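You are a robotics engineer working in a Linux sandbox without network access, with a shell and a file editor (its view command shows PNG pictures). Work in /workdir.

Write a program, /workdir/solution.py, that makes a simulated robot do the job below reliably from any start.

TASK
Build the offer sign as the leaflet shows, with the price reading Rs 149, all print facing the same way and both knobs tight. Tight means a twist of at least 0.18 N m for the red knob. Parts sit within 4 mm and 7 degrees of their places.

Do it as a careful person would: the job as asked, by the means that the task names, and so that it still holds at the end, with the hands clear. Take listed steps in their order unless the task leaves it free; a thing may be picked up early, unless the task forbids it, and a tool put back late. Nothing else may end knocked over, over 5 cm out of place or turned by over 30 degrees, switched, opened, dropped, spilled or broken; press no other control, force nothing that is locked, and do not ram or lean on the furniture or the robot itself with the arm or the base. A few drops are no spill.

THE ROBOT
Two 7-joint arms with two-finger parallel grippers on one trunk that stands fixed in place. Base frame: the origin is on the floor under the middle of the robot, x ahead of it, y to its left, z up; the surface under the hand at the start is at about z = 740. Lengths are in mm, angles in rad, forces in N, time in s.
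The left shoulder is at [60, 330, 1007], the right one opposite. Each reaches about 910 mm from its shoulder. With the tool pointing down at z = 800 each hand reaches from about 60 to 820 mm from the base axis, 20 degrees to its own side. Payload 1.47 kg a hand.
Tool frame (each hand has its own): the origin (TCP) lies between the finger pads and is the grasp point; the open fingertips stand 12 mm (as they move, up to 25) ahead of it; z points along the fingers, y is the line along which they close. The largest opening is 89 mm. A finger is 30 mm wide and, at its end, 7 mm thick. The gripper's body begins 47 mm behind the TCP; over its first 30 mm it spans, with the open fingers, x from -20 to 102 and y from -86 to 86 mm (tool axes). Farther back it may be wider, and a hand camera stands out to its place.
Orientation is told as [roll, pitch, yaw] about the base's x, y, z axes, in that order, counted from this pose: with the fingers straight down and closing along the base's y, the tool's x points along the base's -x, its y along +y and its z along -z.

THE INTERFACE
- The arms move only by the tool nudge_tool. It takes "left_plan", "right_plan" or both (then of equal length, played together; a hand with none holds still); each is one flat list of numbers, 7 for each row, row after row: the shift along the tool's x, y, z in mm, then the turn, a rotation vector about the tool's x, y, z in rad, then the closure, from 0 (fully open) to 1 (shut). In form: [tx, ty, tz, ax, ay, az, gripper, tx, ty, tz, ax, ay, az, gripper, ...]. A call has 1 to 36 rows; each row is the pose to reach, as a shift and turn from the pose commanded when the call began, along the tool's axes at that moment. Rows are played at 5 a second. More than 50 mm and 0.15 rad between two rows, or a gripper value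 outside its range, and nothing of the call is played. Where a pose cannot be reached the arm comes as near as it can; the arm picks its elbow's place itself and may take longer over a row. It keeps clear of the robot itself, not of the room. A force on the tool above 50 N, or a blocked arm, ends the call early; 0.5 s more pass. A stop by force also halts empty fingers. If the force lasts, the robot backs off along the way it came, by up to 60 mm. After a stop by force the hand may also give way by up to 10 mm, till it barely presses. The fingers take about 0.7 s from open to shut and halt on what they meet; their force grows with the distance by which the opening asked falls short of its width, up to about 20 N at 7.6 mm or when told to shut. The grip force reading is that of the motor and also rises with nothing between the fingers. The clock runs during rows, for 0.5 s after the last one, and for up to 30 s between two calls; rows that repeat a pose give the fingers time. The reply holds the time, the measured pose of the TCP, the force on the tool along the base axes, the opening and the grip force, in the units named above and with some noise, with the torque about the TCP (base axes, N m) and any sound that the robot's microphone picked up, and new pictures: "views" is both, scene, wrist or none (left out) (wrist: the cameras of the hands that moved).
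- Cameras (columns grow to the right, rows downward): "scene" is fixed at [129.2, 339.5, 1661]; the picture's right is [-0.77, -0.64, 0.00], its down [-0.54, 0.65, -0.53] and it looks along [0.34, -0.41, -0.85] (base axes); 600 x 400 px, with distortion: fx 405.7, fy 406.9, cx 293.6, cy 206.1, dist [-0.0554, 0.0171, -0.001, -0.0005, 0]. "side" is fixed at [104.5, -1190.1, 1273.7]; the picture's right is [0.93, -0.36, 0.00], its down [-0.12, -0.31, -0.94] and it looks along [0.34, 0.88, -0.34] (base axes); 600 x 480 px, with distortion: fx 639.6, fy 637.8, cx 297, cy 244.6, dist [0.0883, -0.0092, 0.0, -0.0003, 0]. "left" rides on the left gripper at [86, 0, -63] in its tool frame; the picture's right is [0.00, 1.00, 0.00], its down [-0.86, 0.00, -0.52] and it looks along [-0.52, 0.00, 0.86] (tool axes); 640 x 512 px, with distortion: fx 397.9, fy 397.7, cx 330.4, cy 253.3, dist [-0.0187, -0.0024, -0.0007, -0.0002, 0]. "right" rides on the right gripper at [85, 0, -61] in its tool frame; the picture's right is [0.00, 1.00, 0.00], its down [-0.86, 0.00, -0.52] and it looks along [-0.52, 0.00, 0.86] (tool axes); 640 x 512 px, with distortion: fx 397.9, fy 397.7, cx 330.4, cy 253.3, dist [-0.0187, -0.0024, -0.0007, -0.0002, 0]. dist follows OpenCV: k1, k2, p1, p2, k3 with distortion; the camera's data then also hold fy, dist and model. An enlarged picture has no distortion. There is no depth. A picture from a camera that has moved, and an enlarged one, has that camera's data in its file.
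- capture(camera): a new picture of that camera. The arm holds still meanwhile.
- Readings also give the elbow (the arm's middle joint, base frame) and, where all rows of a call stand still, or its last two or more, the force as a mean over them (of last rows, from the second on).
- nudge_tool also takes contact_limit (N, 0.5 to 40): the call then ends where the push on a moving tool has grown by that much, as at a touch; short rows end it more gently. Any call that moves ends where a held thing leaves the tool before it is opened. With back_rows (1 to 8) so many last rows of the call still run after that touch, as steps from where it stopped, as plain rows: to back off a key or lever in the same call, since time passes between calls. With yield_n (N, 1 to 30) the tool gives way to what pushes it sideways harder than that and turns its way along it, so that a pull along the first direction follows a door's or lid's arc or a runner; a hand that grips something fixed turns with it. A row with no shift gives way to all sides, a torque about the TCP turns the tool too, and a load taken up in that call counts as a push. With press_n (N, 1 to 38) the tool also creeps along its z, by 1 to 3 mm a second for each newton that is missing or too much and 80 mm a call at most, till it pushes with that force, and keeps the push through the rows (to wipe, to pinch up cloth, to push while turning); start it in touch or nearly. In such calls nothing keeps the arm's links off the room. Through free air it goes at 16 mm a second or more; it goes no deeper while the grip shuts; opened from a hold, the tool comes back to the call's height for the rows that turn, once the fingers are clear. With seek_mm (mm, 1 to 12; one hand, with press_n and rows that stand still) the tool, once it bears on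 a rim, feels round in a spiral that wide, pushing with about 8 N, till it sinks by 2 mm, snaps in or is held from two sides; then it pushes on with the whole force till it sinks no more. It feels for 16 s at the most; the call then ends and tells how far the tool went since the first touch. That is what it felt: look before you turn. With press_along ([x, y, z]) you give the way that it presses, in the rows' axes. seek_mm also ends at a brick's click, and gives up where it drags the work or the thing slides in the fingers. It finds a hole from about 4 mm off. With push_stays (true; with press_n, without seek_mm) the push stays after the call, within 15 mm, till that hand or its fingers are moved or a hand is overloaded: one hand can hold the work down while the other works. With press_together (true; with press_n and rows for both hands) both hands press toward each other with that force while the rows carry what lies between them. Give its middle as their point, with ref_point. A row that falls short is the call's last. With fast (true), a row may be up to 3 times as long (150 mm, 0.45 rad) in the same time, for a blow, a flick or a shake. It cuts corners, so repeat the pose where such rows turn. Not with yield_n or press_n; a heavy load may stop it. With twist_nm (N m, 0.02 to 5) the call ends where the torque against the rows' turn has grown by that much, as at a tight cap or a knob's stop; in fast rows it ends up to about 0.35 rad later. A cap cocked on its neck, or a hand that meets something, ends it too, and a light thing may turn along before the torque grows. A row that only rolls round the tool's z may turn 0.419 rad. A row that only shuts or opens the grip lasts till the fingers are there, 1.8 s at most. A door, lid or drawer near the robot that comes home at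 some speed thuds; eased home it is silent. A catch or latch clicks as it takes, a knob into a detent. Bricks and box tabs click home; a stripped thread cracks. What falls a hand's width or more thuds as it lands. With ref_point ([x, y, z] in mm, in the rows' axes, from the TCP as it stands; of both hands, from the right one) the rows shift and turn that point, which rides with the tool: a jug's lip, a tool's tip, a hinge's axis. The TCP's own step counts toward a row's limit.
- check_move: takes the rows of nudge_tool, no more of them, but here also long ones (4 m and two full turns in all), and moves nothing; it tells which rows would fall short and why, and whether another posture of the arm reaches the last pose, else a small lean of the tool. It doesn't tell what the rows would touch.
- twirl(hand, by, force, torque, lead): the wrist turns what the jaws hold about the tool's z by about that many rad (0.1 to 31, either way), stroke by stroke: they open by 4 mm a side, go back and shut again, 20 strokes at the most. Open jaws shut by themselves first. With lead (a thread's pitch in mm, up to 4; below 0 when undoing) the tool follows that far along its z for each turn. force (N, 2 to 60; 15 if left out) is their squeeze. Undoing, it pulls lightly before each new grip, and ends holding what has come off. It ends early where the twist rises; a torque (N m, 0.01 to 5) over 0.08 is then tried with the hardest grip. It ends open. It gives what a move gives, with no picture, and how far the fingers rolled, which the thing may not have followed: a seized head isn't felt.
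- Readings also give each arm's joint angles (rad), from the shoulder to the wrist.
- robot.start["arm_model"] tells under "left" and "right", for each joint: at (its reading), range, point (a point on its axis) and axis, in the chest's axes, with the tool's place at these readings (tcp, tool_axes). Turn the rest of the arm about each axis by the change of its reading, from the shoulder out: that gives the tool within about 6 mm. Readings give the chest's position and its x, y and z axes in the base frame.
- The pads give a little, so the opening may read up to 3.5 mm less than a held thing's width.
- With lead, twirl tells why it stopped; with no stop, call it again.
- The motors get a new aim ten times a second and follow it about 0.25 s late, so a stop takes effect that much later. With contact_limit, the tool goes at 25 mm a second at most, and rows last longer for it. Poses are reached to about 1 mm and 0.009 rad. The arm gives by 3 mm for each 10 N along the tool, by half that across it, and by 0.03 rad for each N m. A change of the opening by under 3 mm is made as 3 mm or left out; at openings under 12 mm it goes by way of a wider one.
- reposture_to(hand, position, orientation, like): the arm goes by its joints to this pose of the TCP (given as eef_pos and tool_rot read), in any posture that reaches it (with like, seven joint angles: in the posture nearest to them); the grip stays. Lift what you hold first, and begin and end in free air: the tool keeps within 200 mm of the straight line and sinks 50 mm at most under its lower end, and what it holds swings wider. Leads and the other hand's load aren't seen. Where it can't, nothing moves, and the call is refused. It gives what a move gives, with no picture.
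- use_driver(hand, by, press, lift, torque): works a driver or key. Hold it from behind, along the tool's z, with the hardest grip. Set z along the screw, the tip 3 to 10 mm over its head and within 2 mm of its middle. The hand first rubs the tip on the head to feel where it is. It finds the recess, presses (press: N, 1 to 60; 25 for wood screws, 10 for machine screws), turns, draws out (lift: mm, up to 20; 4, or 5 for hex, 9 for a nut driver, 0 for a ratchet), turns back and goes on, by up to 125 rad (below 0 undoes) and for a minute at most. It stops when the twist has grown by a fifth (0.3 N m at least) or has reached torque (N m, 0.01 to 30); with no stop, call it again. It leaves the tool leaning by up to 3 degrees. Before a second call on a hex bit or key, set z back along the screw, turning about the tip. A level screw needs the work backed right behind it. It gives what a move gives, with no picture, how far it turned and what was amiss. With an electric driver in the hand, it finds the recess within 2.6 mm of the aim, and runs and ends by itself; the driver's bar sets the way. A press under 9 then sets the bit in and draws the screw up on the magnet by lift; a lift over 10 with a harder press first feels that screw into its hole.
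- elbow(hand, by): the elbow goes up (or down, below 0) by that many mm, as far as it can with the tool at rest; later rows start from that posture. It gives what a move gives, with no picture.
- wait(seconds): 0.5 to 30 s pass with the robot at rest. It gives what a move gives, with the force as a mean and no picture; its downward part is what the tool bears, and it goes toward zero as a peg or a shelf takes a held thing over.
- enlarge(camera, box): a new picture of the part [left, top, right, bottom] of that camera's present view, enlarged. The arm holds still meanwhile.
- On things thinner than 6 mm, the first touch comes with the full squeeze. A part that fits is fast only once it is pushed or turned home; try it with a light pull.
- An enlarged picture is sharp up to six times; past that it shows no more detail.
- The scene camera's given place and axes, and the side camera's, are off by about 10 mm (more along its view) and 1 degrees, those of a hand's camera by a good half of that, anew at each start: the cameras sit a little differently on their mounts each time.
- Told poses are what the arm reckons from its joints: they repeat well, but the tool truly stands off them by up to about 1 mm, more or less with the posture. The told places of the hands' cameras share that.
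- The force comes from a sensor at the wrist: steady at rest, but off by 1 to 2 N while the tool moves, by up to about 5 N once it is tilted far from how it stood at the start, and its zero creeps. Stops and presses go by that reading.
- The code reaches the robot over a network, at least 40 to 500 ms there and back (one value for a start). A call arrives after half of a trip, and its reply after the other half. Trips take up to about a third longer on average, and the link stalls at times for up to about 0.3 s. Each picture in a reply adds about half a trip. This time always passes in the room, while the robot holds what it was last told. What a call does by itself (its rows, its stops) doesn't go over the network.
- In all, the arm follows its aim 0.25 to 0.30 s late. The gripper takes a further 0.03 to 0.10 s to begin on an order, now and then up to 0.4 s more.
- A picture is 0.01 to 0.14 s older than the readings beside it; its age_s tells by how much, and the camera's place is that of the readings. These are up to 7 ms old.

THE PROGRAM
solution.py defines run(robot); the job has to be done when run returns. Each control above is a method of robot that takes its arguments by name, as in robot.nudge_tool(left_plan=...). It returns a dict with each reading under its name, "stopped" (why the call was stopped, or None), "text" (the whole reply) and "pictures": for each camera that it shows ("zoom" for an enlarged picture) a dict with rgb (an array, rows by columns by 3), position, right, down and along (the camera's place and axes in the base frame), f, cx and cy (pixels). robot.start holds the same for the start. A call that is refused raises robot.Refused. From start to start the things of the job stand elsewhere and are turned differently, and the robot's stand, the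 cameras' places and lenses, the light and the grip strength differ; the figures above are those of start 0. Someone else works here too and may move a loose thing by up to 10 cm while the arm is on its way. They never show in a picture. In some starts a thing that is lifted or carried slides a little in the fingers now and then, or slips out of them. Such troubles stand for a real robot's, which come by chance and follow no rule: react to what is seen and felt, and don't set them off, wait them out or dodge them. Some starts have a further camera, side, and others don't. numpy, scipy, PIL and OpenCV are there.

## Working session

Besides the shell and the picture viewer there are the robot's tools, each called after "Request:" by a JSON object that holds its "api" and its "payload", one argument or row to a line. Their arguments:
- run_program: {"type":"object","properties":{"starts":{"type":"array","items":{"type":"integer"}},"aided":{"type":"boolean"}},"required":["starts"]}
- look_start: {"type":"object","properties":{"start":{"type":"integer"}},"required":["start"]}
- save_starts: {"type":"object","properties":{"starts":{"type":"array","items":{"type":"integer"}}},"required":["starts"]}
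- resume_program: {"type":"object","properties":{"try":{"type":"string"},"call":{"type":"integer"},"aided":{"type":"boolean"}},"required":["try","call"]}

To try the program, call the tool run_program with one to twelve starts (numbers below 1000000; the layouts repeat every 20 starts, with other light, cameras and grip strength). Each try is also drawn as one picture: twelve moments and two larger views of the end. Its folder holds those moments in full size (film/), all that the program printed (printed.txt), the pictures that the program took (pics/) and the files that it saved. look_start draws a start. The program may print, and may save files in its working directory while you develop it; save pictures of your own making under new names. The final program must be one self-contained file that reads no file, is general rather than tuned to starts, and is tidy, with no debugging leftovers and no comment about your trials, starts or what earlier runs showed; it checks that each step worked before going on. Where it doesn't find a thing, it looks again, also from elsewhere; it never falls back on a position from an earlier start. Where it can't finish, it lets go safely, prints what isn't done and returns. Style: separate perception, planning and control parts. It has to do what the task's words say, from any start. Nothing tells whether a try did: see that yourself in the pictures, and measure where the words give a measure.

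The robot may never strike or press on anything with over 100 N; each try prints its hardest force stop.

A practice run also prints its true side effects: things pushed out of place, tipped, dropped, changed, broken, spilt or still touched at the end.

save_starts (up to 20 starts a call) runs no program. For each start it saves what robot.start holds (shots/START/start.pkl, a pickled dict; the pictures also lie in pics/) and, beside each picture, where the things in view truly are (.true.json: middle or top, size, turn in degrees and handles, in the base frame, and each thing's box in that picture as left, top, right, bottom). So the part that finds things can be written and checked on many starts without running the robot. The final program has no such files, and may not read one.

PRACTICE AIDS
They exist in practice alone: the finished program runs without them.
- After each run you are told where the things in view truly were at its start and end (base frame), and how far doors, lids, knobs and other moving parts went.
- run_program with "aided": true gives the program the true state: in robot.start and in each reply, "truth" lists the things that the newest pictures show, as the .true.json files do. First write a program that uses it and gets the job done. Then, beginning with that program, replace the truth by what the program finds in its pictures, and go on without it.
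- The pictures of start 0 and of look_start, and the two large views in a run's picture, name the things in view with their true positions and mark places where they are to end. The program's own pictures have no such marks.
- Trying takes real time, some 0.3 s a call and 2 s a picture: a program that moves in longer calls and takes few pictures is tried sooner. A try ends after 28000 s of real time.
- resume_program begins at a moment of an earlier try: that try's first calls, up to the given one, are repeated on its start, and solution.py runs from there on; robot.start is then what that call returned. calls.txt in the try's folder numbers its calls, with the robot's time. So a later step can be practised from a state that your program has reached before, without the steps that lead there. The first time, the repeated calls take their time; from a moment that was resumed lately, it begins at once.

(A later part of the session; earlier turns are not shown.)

Request:
{"api": "run_program", "payload": {
  "starts": [256,257,258,259,260,261,262,263,266,267,270,272]
}}

```text
start 256: the program ran to its end; ended at 1646 s after 805 calls; force stops 0; side effects: none; picture: runs/056_start256/film.png
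truly, at the start (base frame, mm): sign foot middle [618.0, -9.0, 757.0], turned -31.0 degrees; sign post middle [562.0, 225.0, 824.0], turned -95.0 degrees; sign post middle [632.0, 219.0, 824.0], turned -95.0 degrees; red price rail middle [678.0, 375.0, 763.0], turned 166.0 degrees; rupee price block middle [574.0, -261.0, 781.0], turned -93.0 degrees; one price block middle [652.0, -189.0, 781.0], turned -93.0 degrees; four price block middle [666.0, -413.0, 750.0], turned -3.0 degrees; nine price block middle [577.0, -186.0, 781.0], turned -93.0 degrees; black top rail middle [638.0, 289.0, 768.0], turned -5.0 degrees; offer poster middle [721.0, -265.0, 781.0], turned -93.0 degrees; red knob middle [519.0, -215.0, 754.0], turned 87.0 degrees; red knob middle [515.0, -295.0, 754.0], turned 87.0 degrees; seven price block middle [570.0, -333.0, 781.0], turned -93.0 degrees; five price block middle [649.0, -261.0, 781.0], turned -93.0 degrees; price block tray middle [614.0, -260.0, 752.0], turned -93.0 degrees; sign frame tray middle [638.0, 294.0, 754.0], turned -95.0 degrees
truly, at the end (base frame, mm): sign foot middle [526.0, -3.0, 757.0], turned -64.0 degrees; sign post middle [570.0, -93.0, 830.0], turned -158.0 degrees; sign post middle [482.0, 87.0, 830.0], turned -157.0 degrees; red price rail middle [526.0, -3.0, 815.0], turned -64.0 degrees; rupee price block middle [500.0, 50.0, 846.0], turned -62.0 degrees; one price block middle [518.0, 13.0, 846.0], turned -62.0 degrees; four price block middle [535.0, -21.0, 846.0], turned -62.0 degrees; nine price block middle [553.0, -59.0, 846.0], turned -61.0 degrees; black top rail middle [527.0, -2.0, 900.0], turned -64.0 degrees; offer poster middle [527.0, -1.0, 932.0], turned -64.0 degrees; red knob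 middle [570.0, -93.0, 905.0], turned -22.0 degrees; red knob middle [482.0, 87.0, 905.0], turned -20.0 degrees; seven price block middle [568.0, -333.0, 781.0], turned -93.0 degrees
529s pick !! the fingers didn't close on the block
The sign is built.
sim 1646s cpu 86s calls 805

start 257: the program ran to its end; ended at 1364 s after 790 calls; force stops 0; side effects: none; picture: runs/056_start257/film.png
truly, at the start (base frame, mm): sign foot middle [559.0, 75.0, 757.0], turned 171.0 degrees; sign post middle [494.0, 304.0, 824.0], turned -113.0 degrees; sign post middle [558.0, 277.0, 824.0], turned -113.0 degrees; red price rail middle [613.0, 406.0, 763.0], turned -23.0 degrees; rupee price block middle [510.0, -202.0, 781.0], turned -92.0 degrees; one price block middle [588.0, -130.0, 781.0], turned -92.0 degrees; four price block middle [653.0, -367.0, 750.0], turned 25.0 degrees; nine price block middle [513.0, -127.0, 781.0], turned -92.0 degrees; black top rail middle [579.0, 352.0, 768.0], turned 162.0 degrees; offer poster middle [657.0, -205.0, 781.0], turned -92.0 degrees; red knob middle [455.0, -157.0, 754.0], turned 88.0 degrees; red knob middle [452.0, -237.0, 754.0], turned 88.0 degrees; seven price block middle [507.0, -274.0, 781.0], turned -92.0 degrees; five price block middle [585.0, -202.0, 781.0], turned -92.0 degrees; price block tray middle [550.0, -201.0, 752.0], turned -92.0 degrees; sign frame tray middle [587.0, 346.0, 754.0], turned -113.0 degrees
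truly, at the end (base frame, mm): sign foot middle [533.0, 57.0, 757.0], turned 154.0 degrees; sign post middle [623.0, 13.0, 830.0], turned 151.0 degrees; sign post middle [443.0, 101.0, 830.0], turned 60.0 degrees; red price rail middle [533.0, 57.0, 815.0], turned 154.0 degrees; rupee price block middle [586.0, 31.0, 846.0], turned 156.0 degrees; one price block middle [549.0, 49.0, 846.0], turned 156.0 degrees; four price block middle [515.0, 66.0, 846.0], turned 157.0 degrees; nine price block middle [477.0, 85.0, 846.0], turned 156.0 degrees; black top rail middle [533.0, 57.0, 900.0], turned 155.0 degrees; offer poster middle [532.0, 57.0, 932.0], turned 155.0 degrees; red knob middle [623.0, 13.0, 905.0], turned 39.0 degrees; red knob middle [442.0, 101.0, 905.0], turned -158.0 degrees; seven price block middle [506.0, -274.0, 781.0], turned -92.0 degrees; sign frame tray middle [587.0, 346.0, 754.0], turned -113.0 degrees
The sign is built.
sim 1364s cpu 86s calls 790

start 258: the program ran to its end; ended at 1269 s after 713 calls; force stops 0; side effects: none; picture: runs/056_start258/film.png
truly, at the start (base frame, mm): sign foot middle [616.0, -44.0, 757.0], turned -47.0 degrees; sign post middle [550.0, 161.0, 824.0], turned -83.0 degrees; sign post middle [620.0, 170.0, 824.0], turned -83.0 degrees; red price rail middle [538.0, 308.0, 763.0], turned 174.0 degrees; rupee price block middle [570.0, -303.0, 781.0], turned -91.0 degrees; one price block middle [646.0, -229.0, 781.0], turned -91.0 degrees; four price block middle [682.0, -385.0, 779.0], turned 121.0 degrees; nine price block middle [571.0, -228.0, 781.0], turned -91.0 degrees; black top rail middle [611.0, 239.0, 768.0], turned 7.0 degrees; offer poster middle [717.0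, -302.0, 781.0], turned -91.0 degrees; red knob middle [513.0, -259.0, 754.0], turned 89.0 degrees; red knob middle [512.0, -339.0, 754.0], turned 89.0 degrees; seven price block middle [568.0, -375.0, 781.0], turned -91.0 degrees; five price block middle [645.0, -301.0, 781.0], turned -91.0 degrees; price block tray middle [610.0, -300.0, 752.0], turned -91.0 degrees; sign frame tray middle [610.0, 244.0, 754.0], turned -83.0 degrees
truly, at the end (base frame, mm): sign foot middle [534.0, -40.0, 757.0], turned -95.0 degrees; sign post middle [542.0, 60.0, 830.0], turned 172.0 degrees; sign post middle [525.0, -140.0, 830.0], turned 81.0 degrees; red price rail middle [534.0, -40.0, 815.0], turned -95.0 degrees; rupee price block middle [539.0, 19.0, 846.0], turned -93.0 degrees; one price block middle [535.0, -22.0, 846.0], turned -92.0 degrees; four price block middle [532.0, -59.0, 846.0], turned -92.0 degrees; nine price block middle [529.0, -102.0, 846.0], turned -93.0 degrees; black top rail middle [534.0, -40.0, 900.0], turned -94.0 degrees; offer poster middle [534.0, -40.0, 932.0], turned -95.0 degrees; red knob middle [542.0, 60.0, 905.0], turned 153.0 degrees; red knob middle [525.0, -140.0, 905.0], turned 148.0 degrees; seven price block middle [565.0, -375.0, 781.0], turned -91.0 degrees
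truly, parts that move: brown sampler box right back ear turns from 90 (shut) to 0 (open) degrees: 0 at the start, 0 to 0 on the way, 0 at the end; brown sampler box right side turns from 90 (shut) to 0 (open) degrees: -0 at the start, -0 to -0 on the way, -0 at the end; brown sampler box right lid wing turns from 90 (shut) to 0 (open) degrees: 0 at the start, 0 to 0 on the way, 0 at the end
The sign is built.
sim 1269s cpu 81s calls 713

start 259: the program ran to its end; ended at 1673 s after 925 calls; force stops 0; side effects: none; picture: runs/056_start259/film.png
truly, at the start (base frame, mm): sign foot middle [611.0, 22.0, 757.0], turned 8.0 degrees; sign post middle [474.0, 273.0, 824.0], turned -93.0 degrees; sign post middle [543.0, 269.0, 824.0], turned -93.0 degrees; red price rail middle [552.0, 409.0, 763.0], turned -3.0 degrees; rupee price block middle [505.0, -226.0, 781.0], turned -93.0 degrees; one price block middle [584.0, -155.0, 781.0], turned -93.0 degrees; four price block middle [605.0, -313.0, 780.0], turned 159.0 degrees; nine price block middle [509.0, -151.0, 781.0], turned -93.0 degrees; black top rail middle [548.0, 339.0, 768.0], turned -3.0 degrees; offer poster middle [652.0, -230.0, 781.0], turned -93.0 degrees; red knob middle [450.0, -180.0, 754.0], turned 87.0 degrees; red knob middle [446.0, -260.0, 754.0], turned 87.0 degrees; seven price block middle [501.0, -298.0, 781.0], turned -93.0 degrees; five price block middle [580.0, -227.0, 781.0], turned -93.0 degrees; price block tray middle [545.0, -225.0, 752.0], turned -93.0 degrees; sign frame tray middle [548.0, 344.0, 754.0], turned -93.0 degrees
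truly, at the end (base frame, mm): sign foot middle [526.0, 31.0, 757.0], turned -9.0 degrees; sign post middle [427.0, 46.0, 830.0], turned 169.0 degrees; sign post middle [625.0, 15.0, 830.0], turned 77.0 degrees; red price rail middle [526.0, 31.0, 815.0], turned -9.0 degrees; rupee price block middle [467.0, 40.0, 846.0], turned -7.0 degrees; one price block middle [508.0, 33.0, 846.0], turned -6.0 degrees; four price block middle [545.0, 28.0, 846.0], turned -7.0 degrees; nine price block middle [587.0, 21.0, 846.0], turned -7.0 degrees; black top rail middle [526.0, 31.0, 900.0], turned -8.0 degrees; offer poster middle [527.0, 31.0, 932.0], turned -8.0 degrees; red knob middle [625.0, 16.0, 905.0], turned 51.0 degrees; red knob middle [427.0, 46.0, 905.0], turned 59.0 degrees; seven price block middle [498.0, -298.0, 781.0], turned -93.0 degrees; sign frame tray middle [548.0, 344.0, 754.0], turned -93.0 degrees
The sign is built.
sim 1672s cpu 102s calls 924

start 260: the program ran to its end; ended at 1250 s after 729 calls; force stops 0; side effects: none; picture: runs/056_start260/film.png
truly, at the start (base frame, mm): sign foot middle [439.0, -47.0, 757.0], turned -147.0 degrees; sign post middle [369.0, 179.0, 824.0], turned -88.0 degrees; sign post middle [439.0, 182.0, 824.0], turned -88.0 degrees; red price rail middle [536.0, 315.0, 761.0], turned -170.0 degrees; rupee price block middle [426.0, -318.0, 781.0], turned -89.0 degrees; one price block middle [499.0, -242.0, 781.0], turned -89.0 degrees; four price block middle [502.0, -386.0, 781.0], turned -89.0 degrees; nine price block middle [424.0, -243.0, 781.0], turned -89.0 degrees; black top rail middle [436.0, 252.0, 768.0], turned 2.0 degrees; offer poster middle [573.0, -313.0, 781.0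], turned -89.0 degrees; red knob middle [368.0, -276.0, 754.0], turned 91.0 degrees; red knob middle [369.0, -356.0, 754.0], turned 91.0 degrees; seven price block middle [427.0, -390.0, 781.0], turned -89.0 degrees; five price block middle [501.0, -314.0, 781.0], turned -89.0 degrees; price block tray middle [466.0, -314.0, 752.0], turned -89.0 degrees; sign frame tray middle [435.0, 257.0, 754.0], turned -88.0 degrees
truly, at the end (base frame, mm): sign foot middle [439.0, -47.0, 757.0], turned -147.0 degrees; sign post middle [523.0, 8.0, 830.0], turned -150.0 degrees; sign post middle [354.0, -101.0, 830.0], turned -151.0 degrees; red price rail middle [438.0, -46.0, 815.0], turned -147.0 degrees; rupee price block middle [488.0, -14.0, 846.0], turned -145.0 degrees; one price block middle [454.0, -36.0, 846.0], turned -145.0 degrees; four price block middle [422.0, -57.0, 846.0], turned -145.0 degrees; nine price block middle [386.0, -80.0, 846.0], turned -145.0 degrees; black top rail middle [438.0, -46.0, 900.0], turned -147.0 degrees; offer poster middle [438.0, -45.0, 932.0], turned -147.0 degrees; red knob middle [522.0, 9.0, 905.0], turned 99.0 degrees; red knob middle [354.0, -100.0, 905.0], turned 97.0 degrees; seven price block middle [426.0, -390.0, 781.0], turned -89.0 degrees; five price block middle [499.0, -314.0, 781.0], turned -89.0 degrees; price block tray middle [463.0, -314.0, 752.0], turned -89.0 degrees; sign frame tray middle [435.0, 257.0, 754.0], turned -88.0 degrees
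1180s confirm !! the poster isn't seated
The sign is built.
sim 1250s cpu 79s calls 729

start 261: the program ran to its end; ended at 1447 s after 772 calls; force stops 0; side effects: none; picture: runs/056_start261/film.png
truly, at the start (base frame, mm): sign foot middle [686.0, -22.0, 757.0], turned -130.0 degrees; sign post middle [567.0, 193.0, 824.0], turned -91.0 degrees; sign post middle [637.0, 193.0, 824.0], turned -91.0 degrees; red price rail middle [659.0, 341.0, 763.0], turned 13.0 degrees; rupee price block middle [628.0, -305.0, 781.0], turned -91.0 degrees; one price block middle [704.0, -231.0, 781.0], turned -91.0 degrees; four price block middle [702.0, -375.0, 781.0], turned -91.0 degrees; nine price block middle [629.0, -230.0, 781.0], turned -91.0 degrees; black top rail middle [637.0, 263.0, 768.0], turned -1.0 degrees; offer poster middle [775.0, -304.0, 781.0], turned -91.0 degrees; red knob middle [572.0, -261.0, 754.0], turned 89.0 degrees; red knob middle [570.0, -341.0, 754.0], turned 89.0 degrees; sign frame tray middle [637.0, 268.0, 754.0], turned -91.0 degrees; seven price block middle [627.0, -377.0, 781.0], turned -91.0 degrees; five price block middle [703.0, -303.0, 781.0], turned -91.0 degrees; price block tray middle [668.0, -303.0, 752.0], turned -91.0 degrees
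truly, at the end (base frame, mm): sign foot middle [553.0, -11.0, 757.0], turned -91.0 degrees; sign post middle [551.0, -112.0, 830.0], turned -4.0 degrees; sign post middle [555.0, 89.0, 830.0], turned 176.0 degrees; red price rail middle [553.0, -11.0, 815.0], turned -91.0 degrees; rupee price block middle [554.0, 48.0, 846.0], turned -89.0 degrees; one price block middle [553.0, 7.0, 846.0], turned -89.0 degrees; four price block middle [553.0, -31.0, 846.0], turned -89.0 degrees; nine price block middle [552.0, -73.0, 846.0], turned -89.0 degrees; black top rail middle [553.0, -11.0, 900.0], turned -91.0 degrees; offer poster middle [553.0, -12.0, 932.0], turned -91.0 degrees; red knob middle [555.0, 89.0, 905.0], turned 152.0 degrees; red knob middle [551.0, -112.0, 905.0], turned 155.0 degrees; seven price block middle [593.0, -377.0, 781.0], turned -90.0 degrees
1357s pick !! there is no clear way for the right hand
The sign is built.
sim 1447s cpu 94s calls 772

start 262: the program ran to its end; ended at 1593 s after 763 calls; force stops 0; side effects: none; picture: runs/056_start262/film.png
truly, at the start (base frame, mm): sign foot middle [587.0, 49.0, 757.0], turned -87.0 degrees; sign post middle [500.0, 297.0, 824.0], turned -93.0 degrees; sign post middle [570.0, 294.0, 824.0], turned -93.0 degrees; red price rail middle [462.0, 291.0, 759.0], turned -94.0 degrees; rupee price block middle [502.0, -212.0, 781.0], turned -93.0 degrees; one price block middle [581.0, -141.0, 781.0], turned -93.0 degrees; four price block middle [596.0, -313.0, 779.0], turned 177.0 degrees; nine price block middle [506.0, -137.0, 781.0], turned -93.0 degrees; black top rail middle [689.0, 245.0, 764.0], turned -88.0 degrees; offer poster middle [651.0, -217.0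, 781.0], turned -93.0 degrees; red knob middle [448.0, -166.0, 754.0], turned 87.0 degrees; red knob middle [443.0, -246.0, 754.0], turned 87.0 degrees; seven price block middle [498.0, -284.0, 781.0], turned -93.0 degrees; five price block middle [577.0, -213.0, 781.0], turned -93.0 degrees; price block tray middle [542.0, -211.0, 752.0], turned -93.0 degrees; sign frame tray middle [574.0, 369.0, 754.0], turned -93.0 degrees
truly, at the end (base frame, mm): sign foot middle [544.0, 49.0, 757.0], turned -56.0 degrees; sign post middle [600.0, -34.0, 830.0], turned 30.0 degrees; sign post middle [488.0, 132.0, 830.0], turned -149.0 degrees; red price rail middle [544.0, 49.0, 815.0], turned -56.0 degrees; rupee price block middle [511.0, 98.0, 846.0], turned -54.0 degrees; one price block middle [534.0, 64.0, 846.0], turned -54.0 degrees; four price block middle [555.0, 34.0, 846.0], turned -53.0 degrees; nine price block middle [579.0, -1.0, 846.0], turned -54.0 degrees; black top rail middle [544.0, 50.0, 900.0], turned -55.0 degrees; offer poster middle [545.0, 49.0, 932.0], turned -55.0 degrees; red knob middle [488.0, 132.0, 905.0], turned -173.0 degrees; red knob middle [600.0, -34.0, 905.0], turned 180.0 degrees; seven price block middle [497.0, -284.0, 781.0], turned -93.0 degrees; sign frame tray middle [574.0, 369.0, 754.0], turned -93.0 degrees
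The sign is built.
sim 1593s cpu 84s calls 763

start 263: the program ran to its end; ended at 415 s after 190 calls; force stops 0; side effects: none; picture: runs/056_start263/film.png
truly, at the start (base frame, mm): sign foot middle [552.0, -61.0, 757.0], turned -13.0 degrees; sign post middle [414.0, 249.0, 824.0], turned -110.0 degrees; sign post middle [480.0, 225.0, 824.0], turned -110.0 degrees; red price rail middle [528.0, 356.0, 763.0], turned -20.0 degrees; rupee price block middle [475.0, -268.0, 781.0], turned -90.0 degrees; one price block middle [550.0, -193.0, 781.0], turned -90.0 degrees; four price block middle [550.0, -337.0, 781.0], turned -90.0 degrees; nine price block middle [475.0, -193.0, 781.0], turned -90.0 degrees; black top rail middle [482.0, 273.0, 768.0], turned 164.0 degrees; offer poster middle [622.0, -265.0, 781.0], turned -90.0 degrees; red knob middle [418.0, -225.0, 754.0], turned 90.0 degrees; red knob middle [418.0, -305.0, 754.0], turned 90.0 degrees; seven price block middle [475.0, -340.0, 781.0], turned -90.0 degrees; five price block middle [550.0, -265.0, 781.0], turned -90.0 degrees; price block tray middle [515.0, -265.0, 752.0], turned -90.0 degrees; sign frame tray middle [506.0, 295.0, 754.0], turned -110.0 degrees
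truly, at the end (base frame, mm): sign foot middle [552.0, -61.0, 757.0], turned -13.0 degrees; sign post middle [414.0, 249.0, 824.0], turned -110.0 degrees; sign post middle [480.0, 225.0, 824.0], turned -110.0 degrees; red price rail middle [528.0, 356.0, 763.0], turned -20.0 degrees; rupee price block middle [475.0, -268.0, 781.0], turned -90.0 degrees; one price block middle [550.0, -193.0, 781.0], turned -90.0 degrees; four price block middle [550.0, -337.0, 781.0], turned -90.0 degrees; nine price block middle [475.0, -193.0, 781.0], turned -90.0 degrees; black top rail middle [482.0, 273.0, 768.0], turned 164.0 degrees; offer poster middle [622.0, -265.0, 781.0], turned -90.0 degrees; red knob middle [418.0, -225.0, 754.0], turned 90.0 degrees; red knob middle [418.0, -305.0, 754.0], turned 90.0 degrees; seven price block middle [475.0, -340.0, 781.0], turned -90.0 degrees; sign frame tray middle [506.0, 295.0, 754.0], turned -110.0 degrees; five price block middle [550.0, -265.0, 781.0], turned -90.0 degrees; price block tray middle [515.0, -265.0, 752.0], turned -90.0 degrees
407s survey !! the foot isn't to be found
Stopped, as the foot isn't to be found. Not done: find the parts, draw the foot near, fit the post, fit the post, fit the price rail, fit the Rs, fit the 1, fit the 4, fit the 9, fit the top rail, fit the knob, tighten the knob, fit the knob, tighten the knob, fit the poster, check the sign.
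sim 415s cpu 41s calls 190

start 266: the program ran to its end; ended at 1607 s after 846 calls; force stops 0; side effects: none; picture: runs/056_start266/film.png
truly, at the start (base frame, mm): sign foot middle [674.0, -15.0, 757.0], turned 175.0 degrees; sign post middle [605.0, 220.0, 824.0], turned -92.0 degrees; sign post middle [675.0, 217.0, 824.0], turned -92.0 degrees; red price rail middle [660.0, 383.0, 762.0], turned -171.0 degrees; rupee price block middle [614.0, -256.0, 781.0], turned -96.0 degrees; one price block middle [696.0, -188.0, 781.0], turned -96.0 degrees; four price block middle [746.0, -425.0, 750.0], turned 141.0 degrees; nine price block middle [622.0, -181.0, 781.0], turned -96.0 degrees; black top rail middle [523.0, 189.0, 758.0], turned 104.0 degrees; offer poster middle [761.0, -267.0, 781.0], turned -96.0 degrees; red knob middle [562.0, -207.0, 754.0], turned 84.0 degrees; red knob middle [554.0, -287.0, 754.0], turned 84.0 degrees; sign frame tray middle [678.0, 292.0, 754.0], turned -92.0 degrees
truly, at the end (base frame, mm): sign foot middle [605.0, -10.0, 757.0], turned 180.0 degrees; sign post middle [705.0, -11.0, 830.0], turned -3.0 degrees; sign post middle [505.0, -9.0, 830.0], turned -5.0 degrees; red price rail middle [604.0, -10.0, 815.0], turned 179.0 degrees; rupee price block middle [663.0, -11.0, 846.0], turned -178.0 degrees; one price block middle [623.0, -10.0, 846.0], turned -178.0 degrees; four price block middle [585.0, -10.0, 846.0], turned -178.0 degrees; nine price block middle [543.0, -10.0, 846.0], turned -178.0 degrees; black top rail middle [604.0, -10.0, 900.0], turned 180.0 degrees; offer poster middle [605.0, -10.0, 932.0], turned 180.0 degrees; red knob middle [705.0, -11.0, 905.0],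 turned 73.0 degrees; red knob middle [504.0, -9.0, 905.0], turned 57.0 degrees; seven price block middle [605.0, -327.0, 781.0], turned -96.0 degrees
The sign is built.
sim 1607s cpu 93s calls 845

start 267: the program ran to its end; ended at 1495 s after 758 calls; force stops 0; side effects: none; picture: runs/056_start267/film.png
truly, at the start (base frame, mm): sign foot middle [593.0, -29.0, 757.0], turned -13.0 degrees; sign post middle [478.0, 223.0, 824.0], turned -94.0 degrees; sign post middle [548.0, 219.0, 824.0], turned -94.0 degrees; red price rail middle [550.0, 414.0, 754.0], turned 176.0 degrees; rupee price block middle [536.0, -265.0, 781.0], turned -100.0 degrees; one price block middle [623.0, -204.0, 781.0], turned -100.0 degrees; four price block middle [598.0, -346.0, 781.0], turned -100.0 degrees; nine price block middle [549.0, -191.0, 781.0], turned -100.0 degrees; black top rail middle [553.0, 288.0, 768.0], turned -4.0 degrees; offer poster middle [682.0, -288.0, 781.0], turned -100.0 degrees; red knob middle [488.0, -213.0, 754.0], turned 80.0 degrees; red knob middle [474.0, -292.0, 754.0], turned 80.0 degrees; seven price block middle [524.0, -336.0, 781.0], turned -100.0 degrees; five price block middle [611.0, -275.0, 781.0], turned -100.0 degrees; price block tray middle [576.0, -269.0, 752.0], turned -100.0 degrees; sign frame tray middle [553.0, 293.0, 754.0], turned -94.0 degrees
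truly, at the end (base frame, mm): sign foot middle [536.0, -10.0, 757.0], turned -9.0 degrees; sign post middle [635.0, -26.0, 830.0], turned 77.0 degrees; sign post middle [437.0, 6.0, 830.0], turned -102.0 degrees; red price rail middle [536.0, -10.0, 815.0], turned -9.0 degrees; rupee price block middle [477.0, 0.0, 846.0], turned -7.0 degrees; one price block middle [518.0, -7.0, 846.0], turned -7.0 degrees; four price block middle [555.0, -13.0, 846.0], turned -7.0 degrees; nine price block middle [597.0, -20.0, 846.0], turned -7.0 degrees; black top rail middle [536.0, -10.0, 900.0], turned -9.0 degrees; offer poster middle [536.0, -10.0, 932.0], turned -9.0 degrees; red knob middle [636.0, -26.0, 905.0], turned 50.0 degrees; red knob middle [437.0, 6.0, 905.0], turned 52.0 degrees; seven price block middle [523.0, -336.0, 781.0], turned -100.0 degrees; sign frame tray middle [553.0, 294.0, 754.0], turned -94.0 degrees
The sign is built.
sim 1495s cpu 89s calls 757

start 270: the program ran to its end; ended at 558 s after 357 calls; force stops 0; side effects: none; picture: runs/056_start270/film.png
truly, at the start (base frame, mm): sign foot middle [509.0, -53.0, 757.0], turned 33.0 degrees; sign post middle [386.0, 163.0, 824.0], turned -90.0 degrees; sign post middle [456.0, 162.0, 824.0], turned -90.0 degrees; red price rail middle [443.0, 344.0, 761.0], turned -3.0 degrees; rupee price block middle [443.0, -311.0, 781.0], turned -91.0 degrees; one price block middle [520.0, -238.0, 781.0], turned -91.0 degrees; four price block middle [552.0, -473.0, 750.0], turned -163.0 degrees; nine price block middle [445.0, -236.0, 781.0], turned -91.0 degrees; black top rail middle [427.0, 258.0, 768.0], turned 179.0 degrees; offer poster middle [590.0, -311.0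, 781.0], turned -91.0 degrees; red knob middle [387.0, -267.0, 754.0], turned 89.0 degrees; red knob middle [385.0, -347.0, 754.0], turned 89.0 degrees; sign frame tray middle [457.0, 237.0, 754.0], turned -90.0 degrees; seven price block middle [442.0, -383.0, 781.0], turned -91.0 degrees; five price block middle [518.0, -310.0, 781.0], turned -91.0 degrees; price block tray middle [483.0, -309.0, 752.0], turned -91.0 degrees
truly, at the end (base frame, mm): sign foot middle [509.0, -53.0, 757.0], turned 33.0 degrees; sign post middle [593.0, 1.0, 830.0], turned -147.0 degrees; sign post middle [425.0, -107.0, 830.0], turned -57.0 degrees; red price rail middle [509.0, -52.0, 815.0], turned 33.0 degrees; rupee price block middle [459.0, -85.0, 846.0], turned 36.0 degrees; one price block middle [494.0, -62.0, 846.0], turned 36.0 degrees; four price block middle [447.0, -500.0, 750.0], turned -83.0 degrees; nine price block middle [445.0, -236.0, 781.0], turned -91.0 degrees; black top rail middle [427.0, 258.0, 768.0], turned 179.0 degrees; offer poster middle [590.0, -311.0, 781.0], turned -91.0 degrees; red knob middle [387.0, -267.0, 754.0], turned 89.0 degrees; red knob middle [385.0, -347.0, 754.0], turned 89.0 degrees; seven price block middle [442.0, -383.0, 781.0], turned -91.0 degrees; five price block middle [518.0, -310.0, 781.0], turned -91.0 degrees; price block tray middle [483.0, -309.0, 752.0], turned -91.0 degrees; sign frame tray middle [457.0, 237.0, 754.0], turned -90.0 degrees
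445s park !! the right arm stopped: out of reach
449s park !! the right arm stopped: out of reach
453s park !! the right arm stopped: out of reach
458s park !! the right arm stopped: out of reach
462s park !! the right arm stopped: out of reach
467s park !! the right arm stopped: out of reach
471s park !! the right arm stopped: out of reach
476s park !! the right arm stopped: out of reach
480s park !! the right arm stopped: out of reach
485s park !! the right arm stopped: out of reach
489s park !! the right arm stopped: out of reach
493s park !! the right arm stopped: out of reach
498s park !! the right arm stopped: out of reach
502s park !! the right arm stopped: out of reach
503s park !! the right arm stopped: out of reach
507s park !! the right arm stopped: out of reach
512s park !! the right arm stopped: out of reach
516s park !! the right arm stopped: out of reach
520s park !! the right arm stopped: out of reach
524s park !! the right arm stopped: out of reach
528s park !! the right arm stopped: out of reach
533s park !! the right arm stopped: out of reach
537s park !! the right arm stopped: out of reach
541s park !! the right arm stopped: out of reach
546s park !! the right arm stopped: out of reach
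550s park !! the right arm stopped: out of reach
554s park !! the right arm stopped: out of reach
558s park !! the right arm stopped: out of reach
Stopped, as the right arm stopped: out of reach. Not done: fit the 4, fit the 9, fit the top rail, fit the knob, tighten the knob, fit the knob, tighten the knob, fit the poster, check the sign.
sim 558s cpu 65s calls 356

start 272: the program ran to its end; ended at 1361 s after 740 calls; force stops 0; side effects: none; picture: runs/056_start272/film.png
truly, at the start (base frame, mm): sign foot middle [576.0, -115.0, 757.0], turned 166.0 degrees; sign post middle [504.0, 113.0, 824.0], turned -89.0 degrees; sign post middle [574.0, 114.0, 824.0], turned -89.0 degrees; red price rail middle [513.0, 283.0, 762.0], turned -14.0 degrees; rupee price block middle [546.0, -389.0, 781.0], turned -103.0 degrees; one price block middle [636.0, -333.0, 781.0], turned -103.0 degrees; four price block middle [604.0, -473.0, 781.0], turned -103.0 degrees; nine price block middle [563.0, -316.0, 781.0], turned -103.0 degrees; black top rail middle [654.0, 100.0, 764.0], turned -98.0 degrees; offer poster middle [690.0, -419.0, 781.0], turned -103.0 degrees; red knob middle [501.0, -335.0, 754.0], turned 77.0 degrees; red knob middle [483.0, -412.0, 754.0], turned 77.0 degrees; sign frame tray middle [572.0, 189.0, 754.0], turned -89.0 degrees; seven price block middle [530.0, -459.0, 781.0], turned -103.0 degrees; five price block middle [620.0, -403.0, 781.0], turned -103.0 degrees; price block tray middle [586.0, -395.0, 752.0], turned -103.0 degrees
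truly, at the end (base frame, mm): sign foot middle [524.0, -76.0, 757.0], turned -154.0 degrees; sign post middle [614.0, -33.0, 830.0], turned -158.0 degrees; sign post middle [434.0, -120.0, 830.0], turned -158.0 degrees; red price rail middle [524.0, -76.0, 815.0], turned -154.0 degrees; rupee price block middle [577.0, -50.0, 846.0], turned -152.0 degrees; one price block middle [540.0, -68.0, 846.0], turned -152.0 degrees; four price block middle [507.0, -85.0, 846.0], turned -152.0 degrees; nine price block middle [468.0, -103.0, 846.0], turned -152.0 degrees; black top rail middle [524.0, -76.0, 900.0], turned 26.0 degrees; offer poster middle [524.0, -77.0, 932.0], turned -154.0 degrees; red knob middle [614.0, -33.0, 905.0], turned 91.0 degrees; red knob middle [434.0, -120.0, 905.0], turned 80.0 degrees; seven price block middle [530.0, -459.0, 781.0], turned -103.0 degrees; five price block middle [619.0, -403.0, 781.0], turned -103.0 degrees; price block tray middle [584.0, -395.0, 752.0], turned -103.0 degrees
The sign is built.
sim 1361s cpu 93s calls 740
```

```bash
cd /workdir; ls; ls runs | tail -30; wc -l src/*.py; cat dev/t2.sh; cat /tmp/r.py
```

```text
build.py
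dev
pics
runs
shots
solution.py
src
start0
051_start241
051_start242
051_start243
052_start232
053_start242
054_start242
055_start244
055_start245
055_start246
055_start247
055_start248
055_start249
055_start250
055_start251
055_start252
055_start253
055_start254
055_start255
056_start256
056_start257
056_start258
056_start259
056_start260
056_start261
056_start262
056_start263
056_start266
056_start267
056_start270
056_start272
   209 src/a_geom.py
   175 src/b_parts.py
   398 src/c_vision.py
   418 src/d_find.py
   487 src/e_plan.py
   157 src/f_control.py
   649 src/g_job.py
  2493 total
#!/bin/bash
# t2.sh run from to: condensed trace
awk -v a=$2 -v b=$3 '$1>=a && $1<=b' /workdir/runs/$1/trace.txt | grep -v "wrench\|park\|unwind\|recover\|search\|lose \|follow foot\|gone?\|set_fingers [1-9]" | sed -E "s/= take_stock.*((${4:-rail})@[^|]*).*/stock \1/" | sed -E 's/ +/ /g' | cut -c1-${5:-150}
import sys,pickle,numpy as np
start,log=pickle.load(open('/workdir/runs/%s/rec.pkl'%sys.argv[1],'rb'))
for rng in sys.argv[2:]:
  a,b=map(int,rng.split('-'))
  for i in range(a,b+1):
    n,k,q=log[i-1]; h='left' if 'left_plan' in k or k.get('hand')=='left' or k.get('camera')=='left' else 'right' if 'right_plan' in k or k.get('camera')=='right' else h
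    print(i,n,h,len(k.get(h+'_plan',[]))//7,q[h+'_eef_pos'],q[h+'_tool_rot'],'F',q[h+'_wrist_force'],'w',q[h+'_gripper_width'],(q['stopped'] or '')[:40])
```

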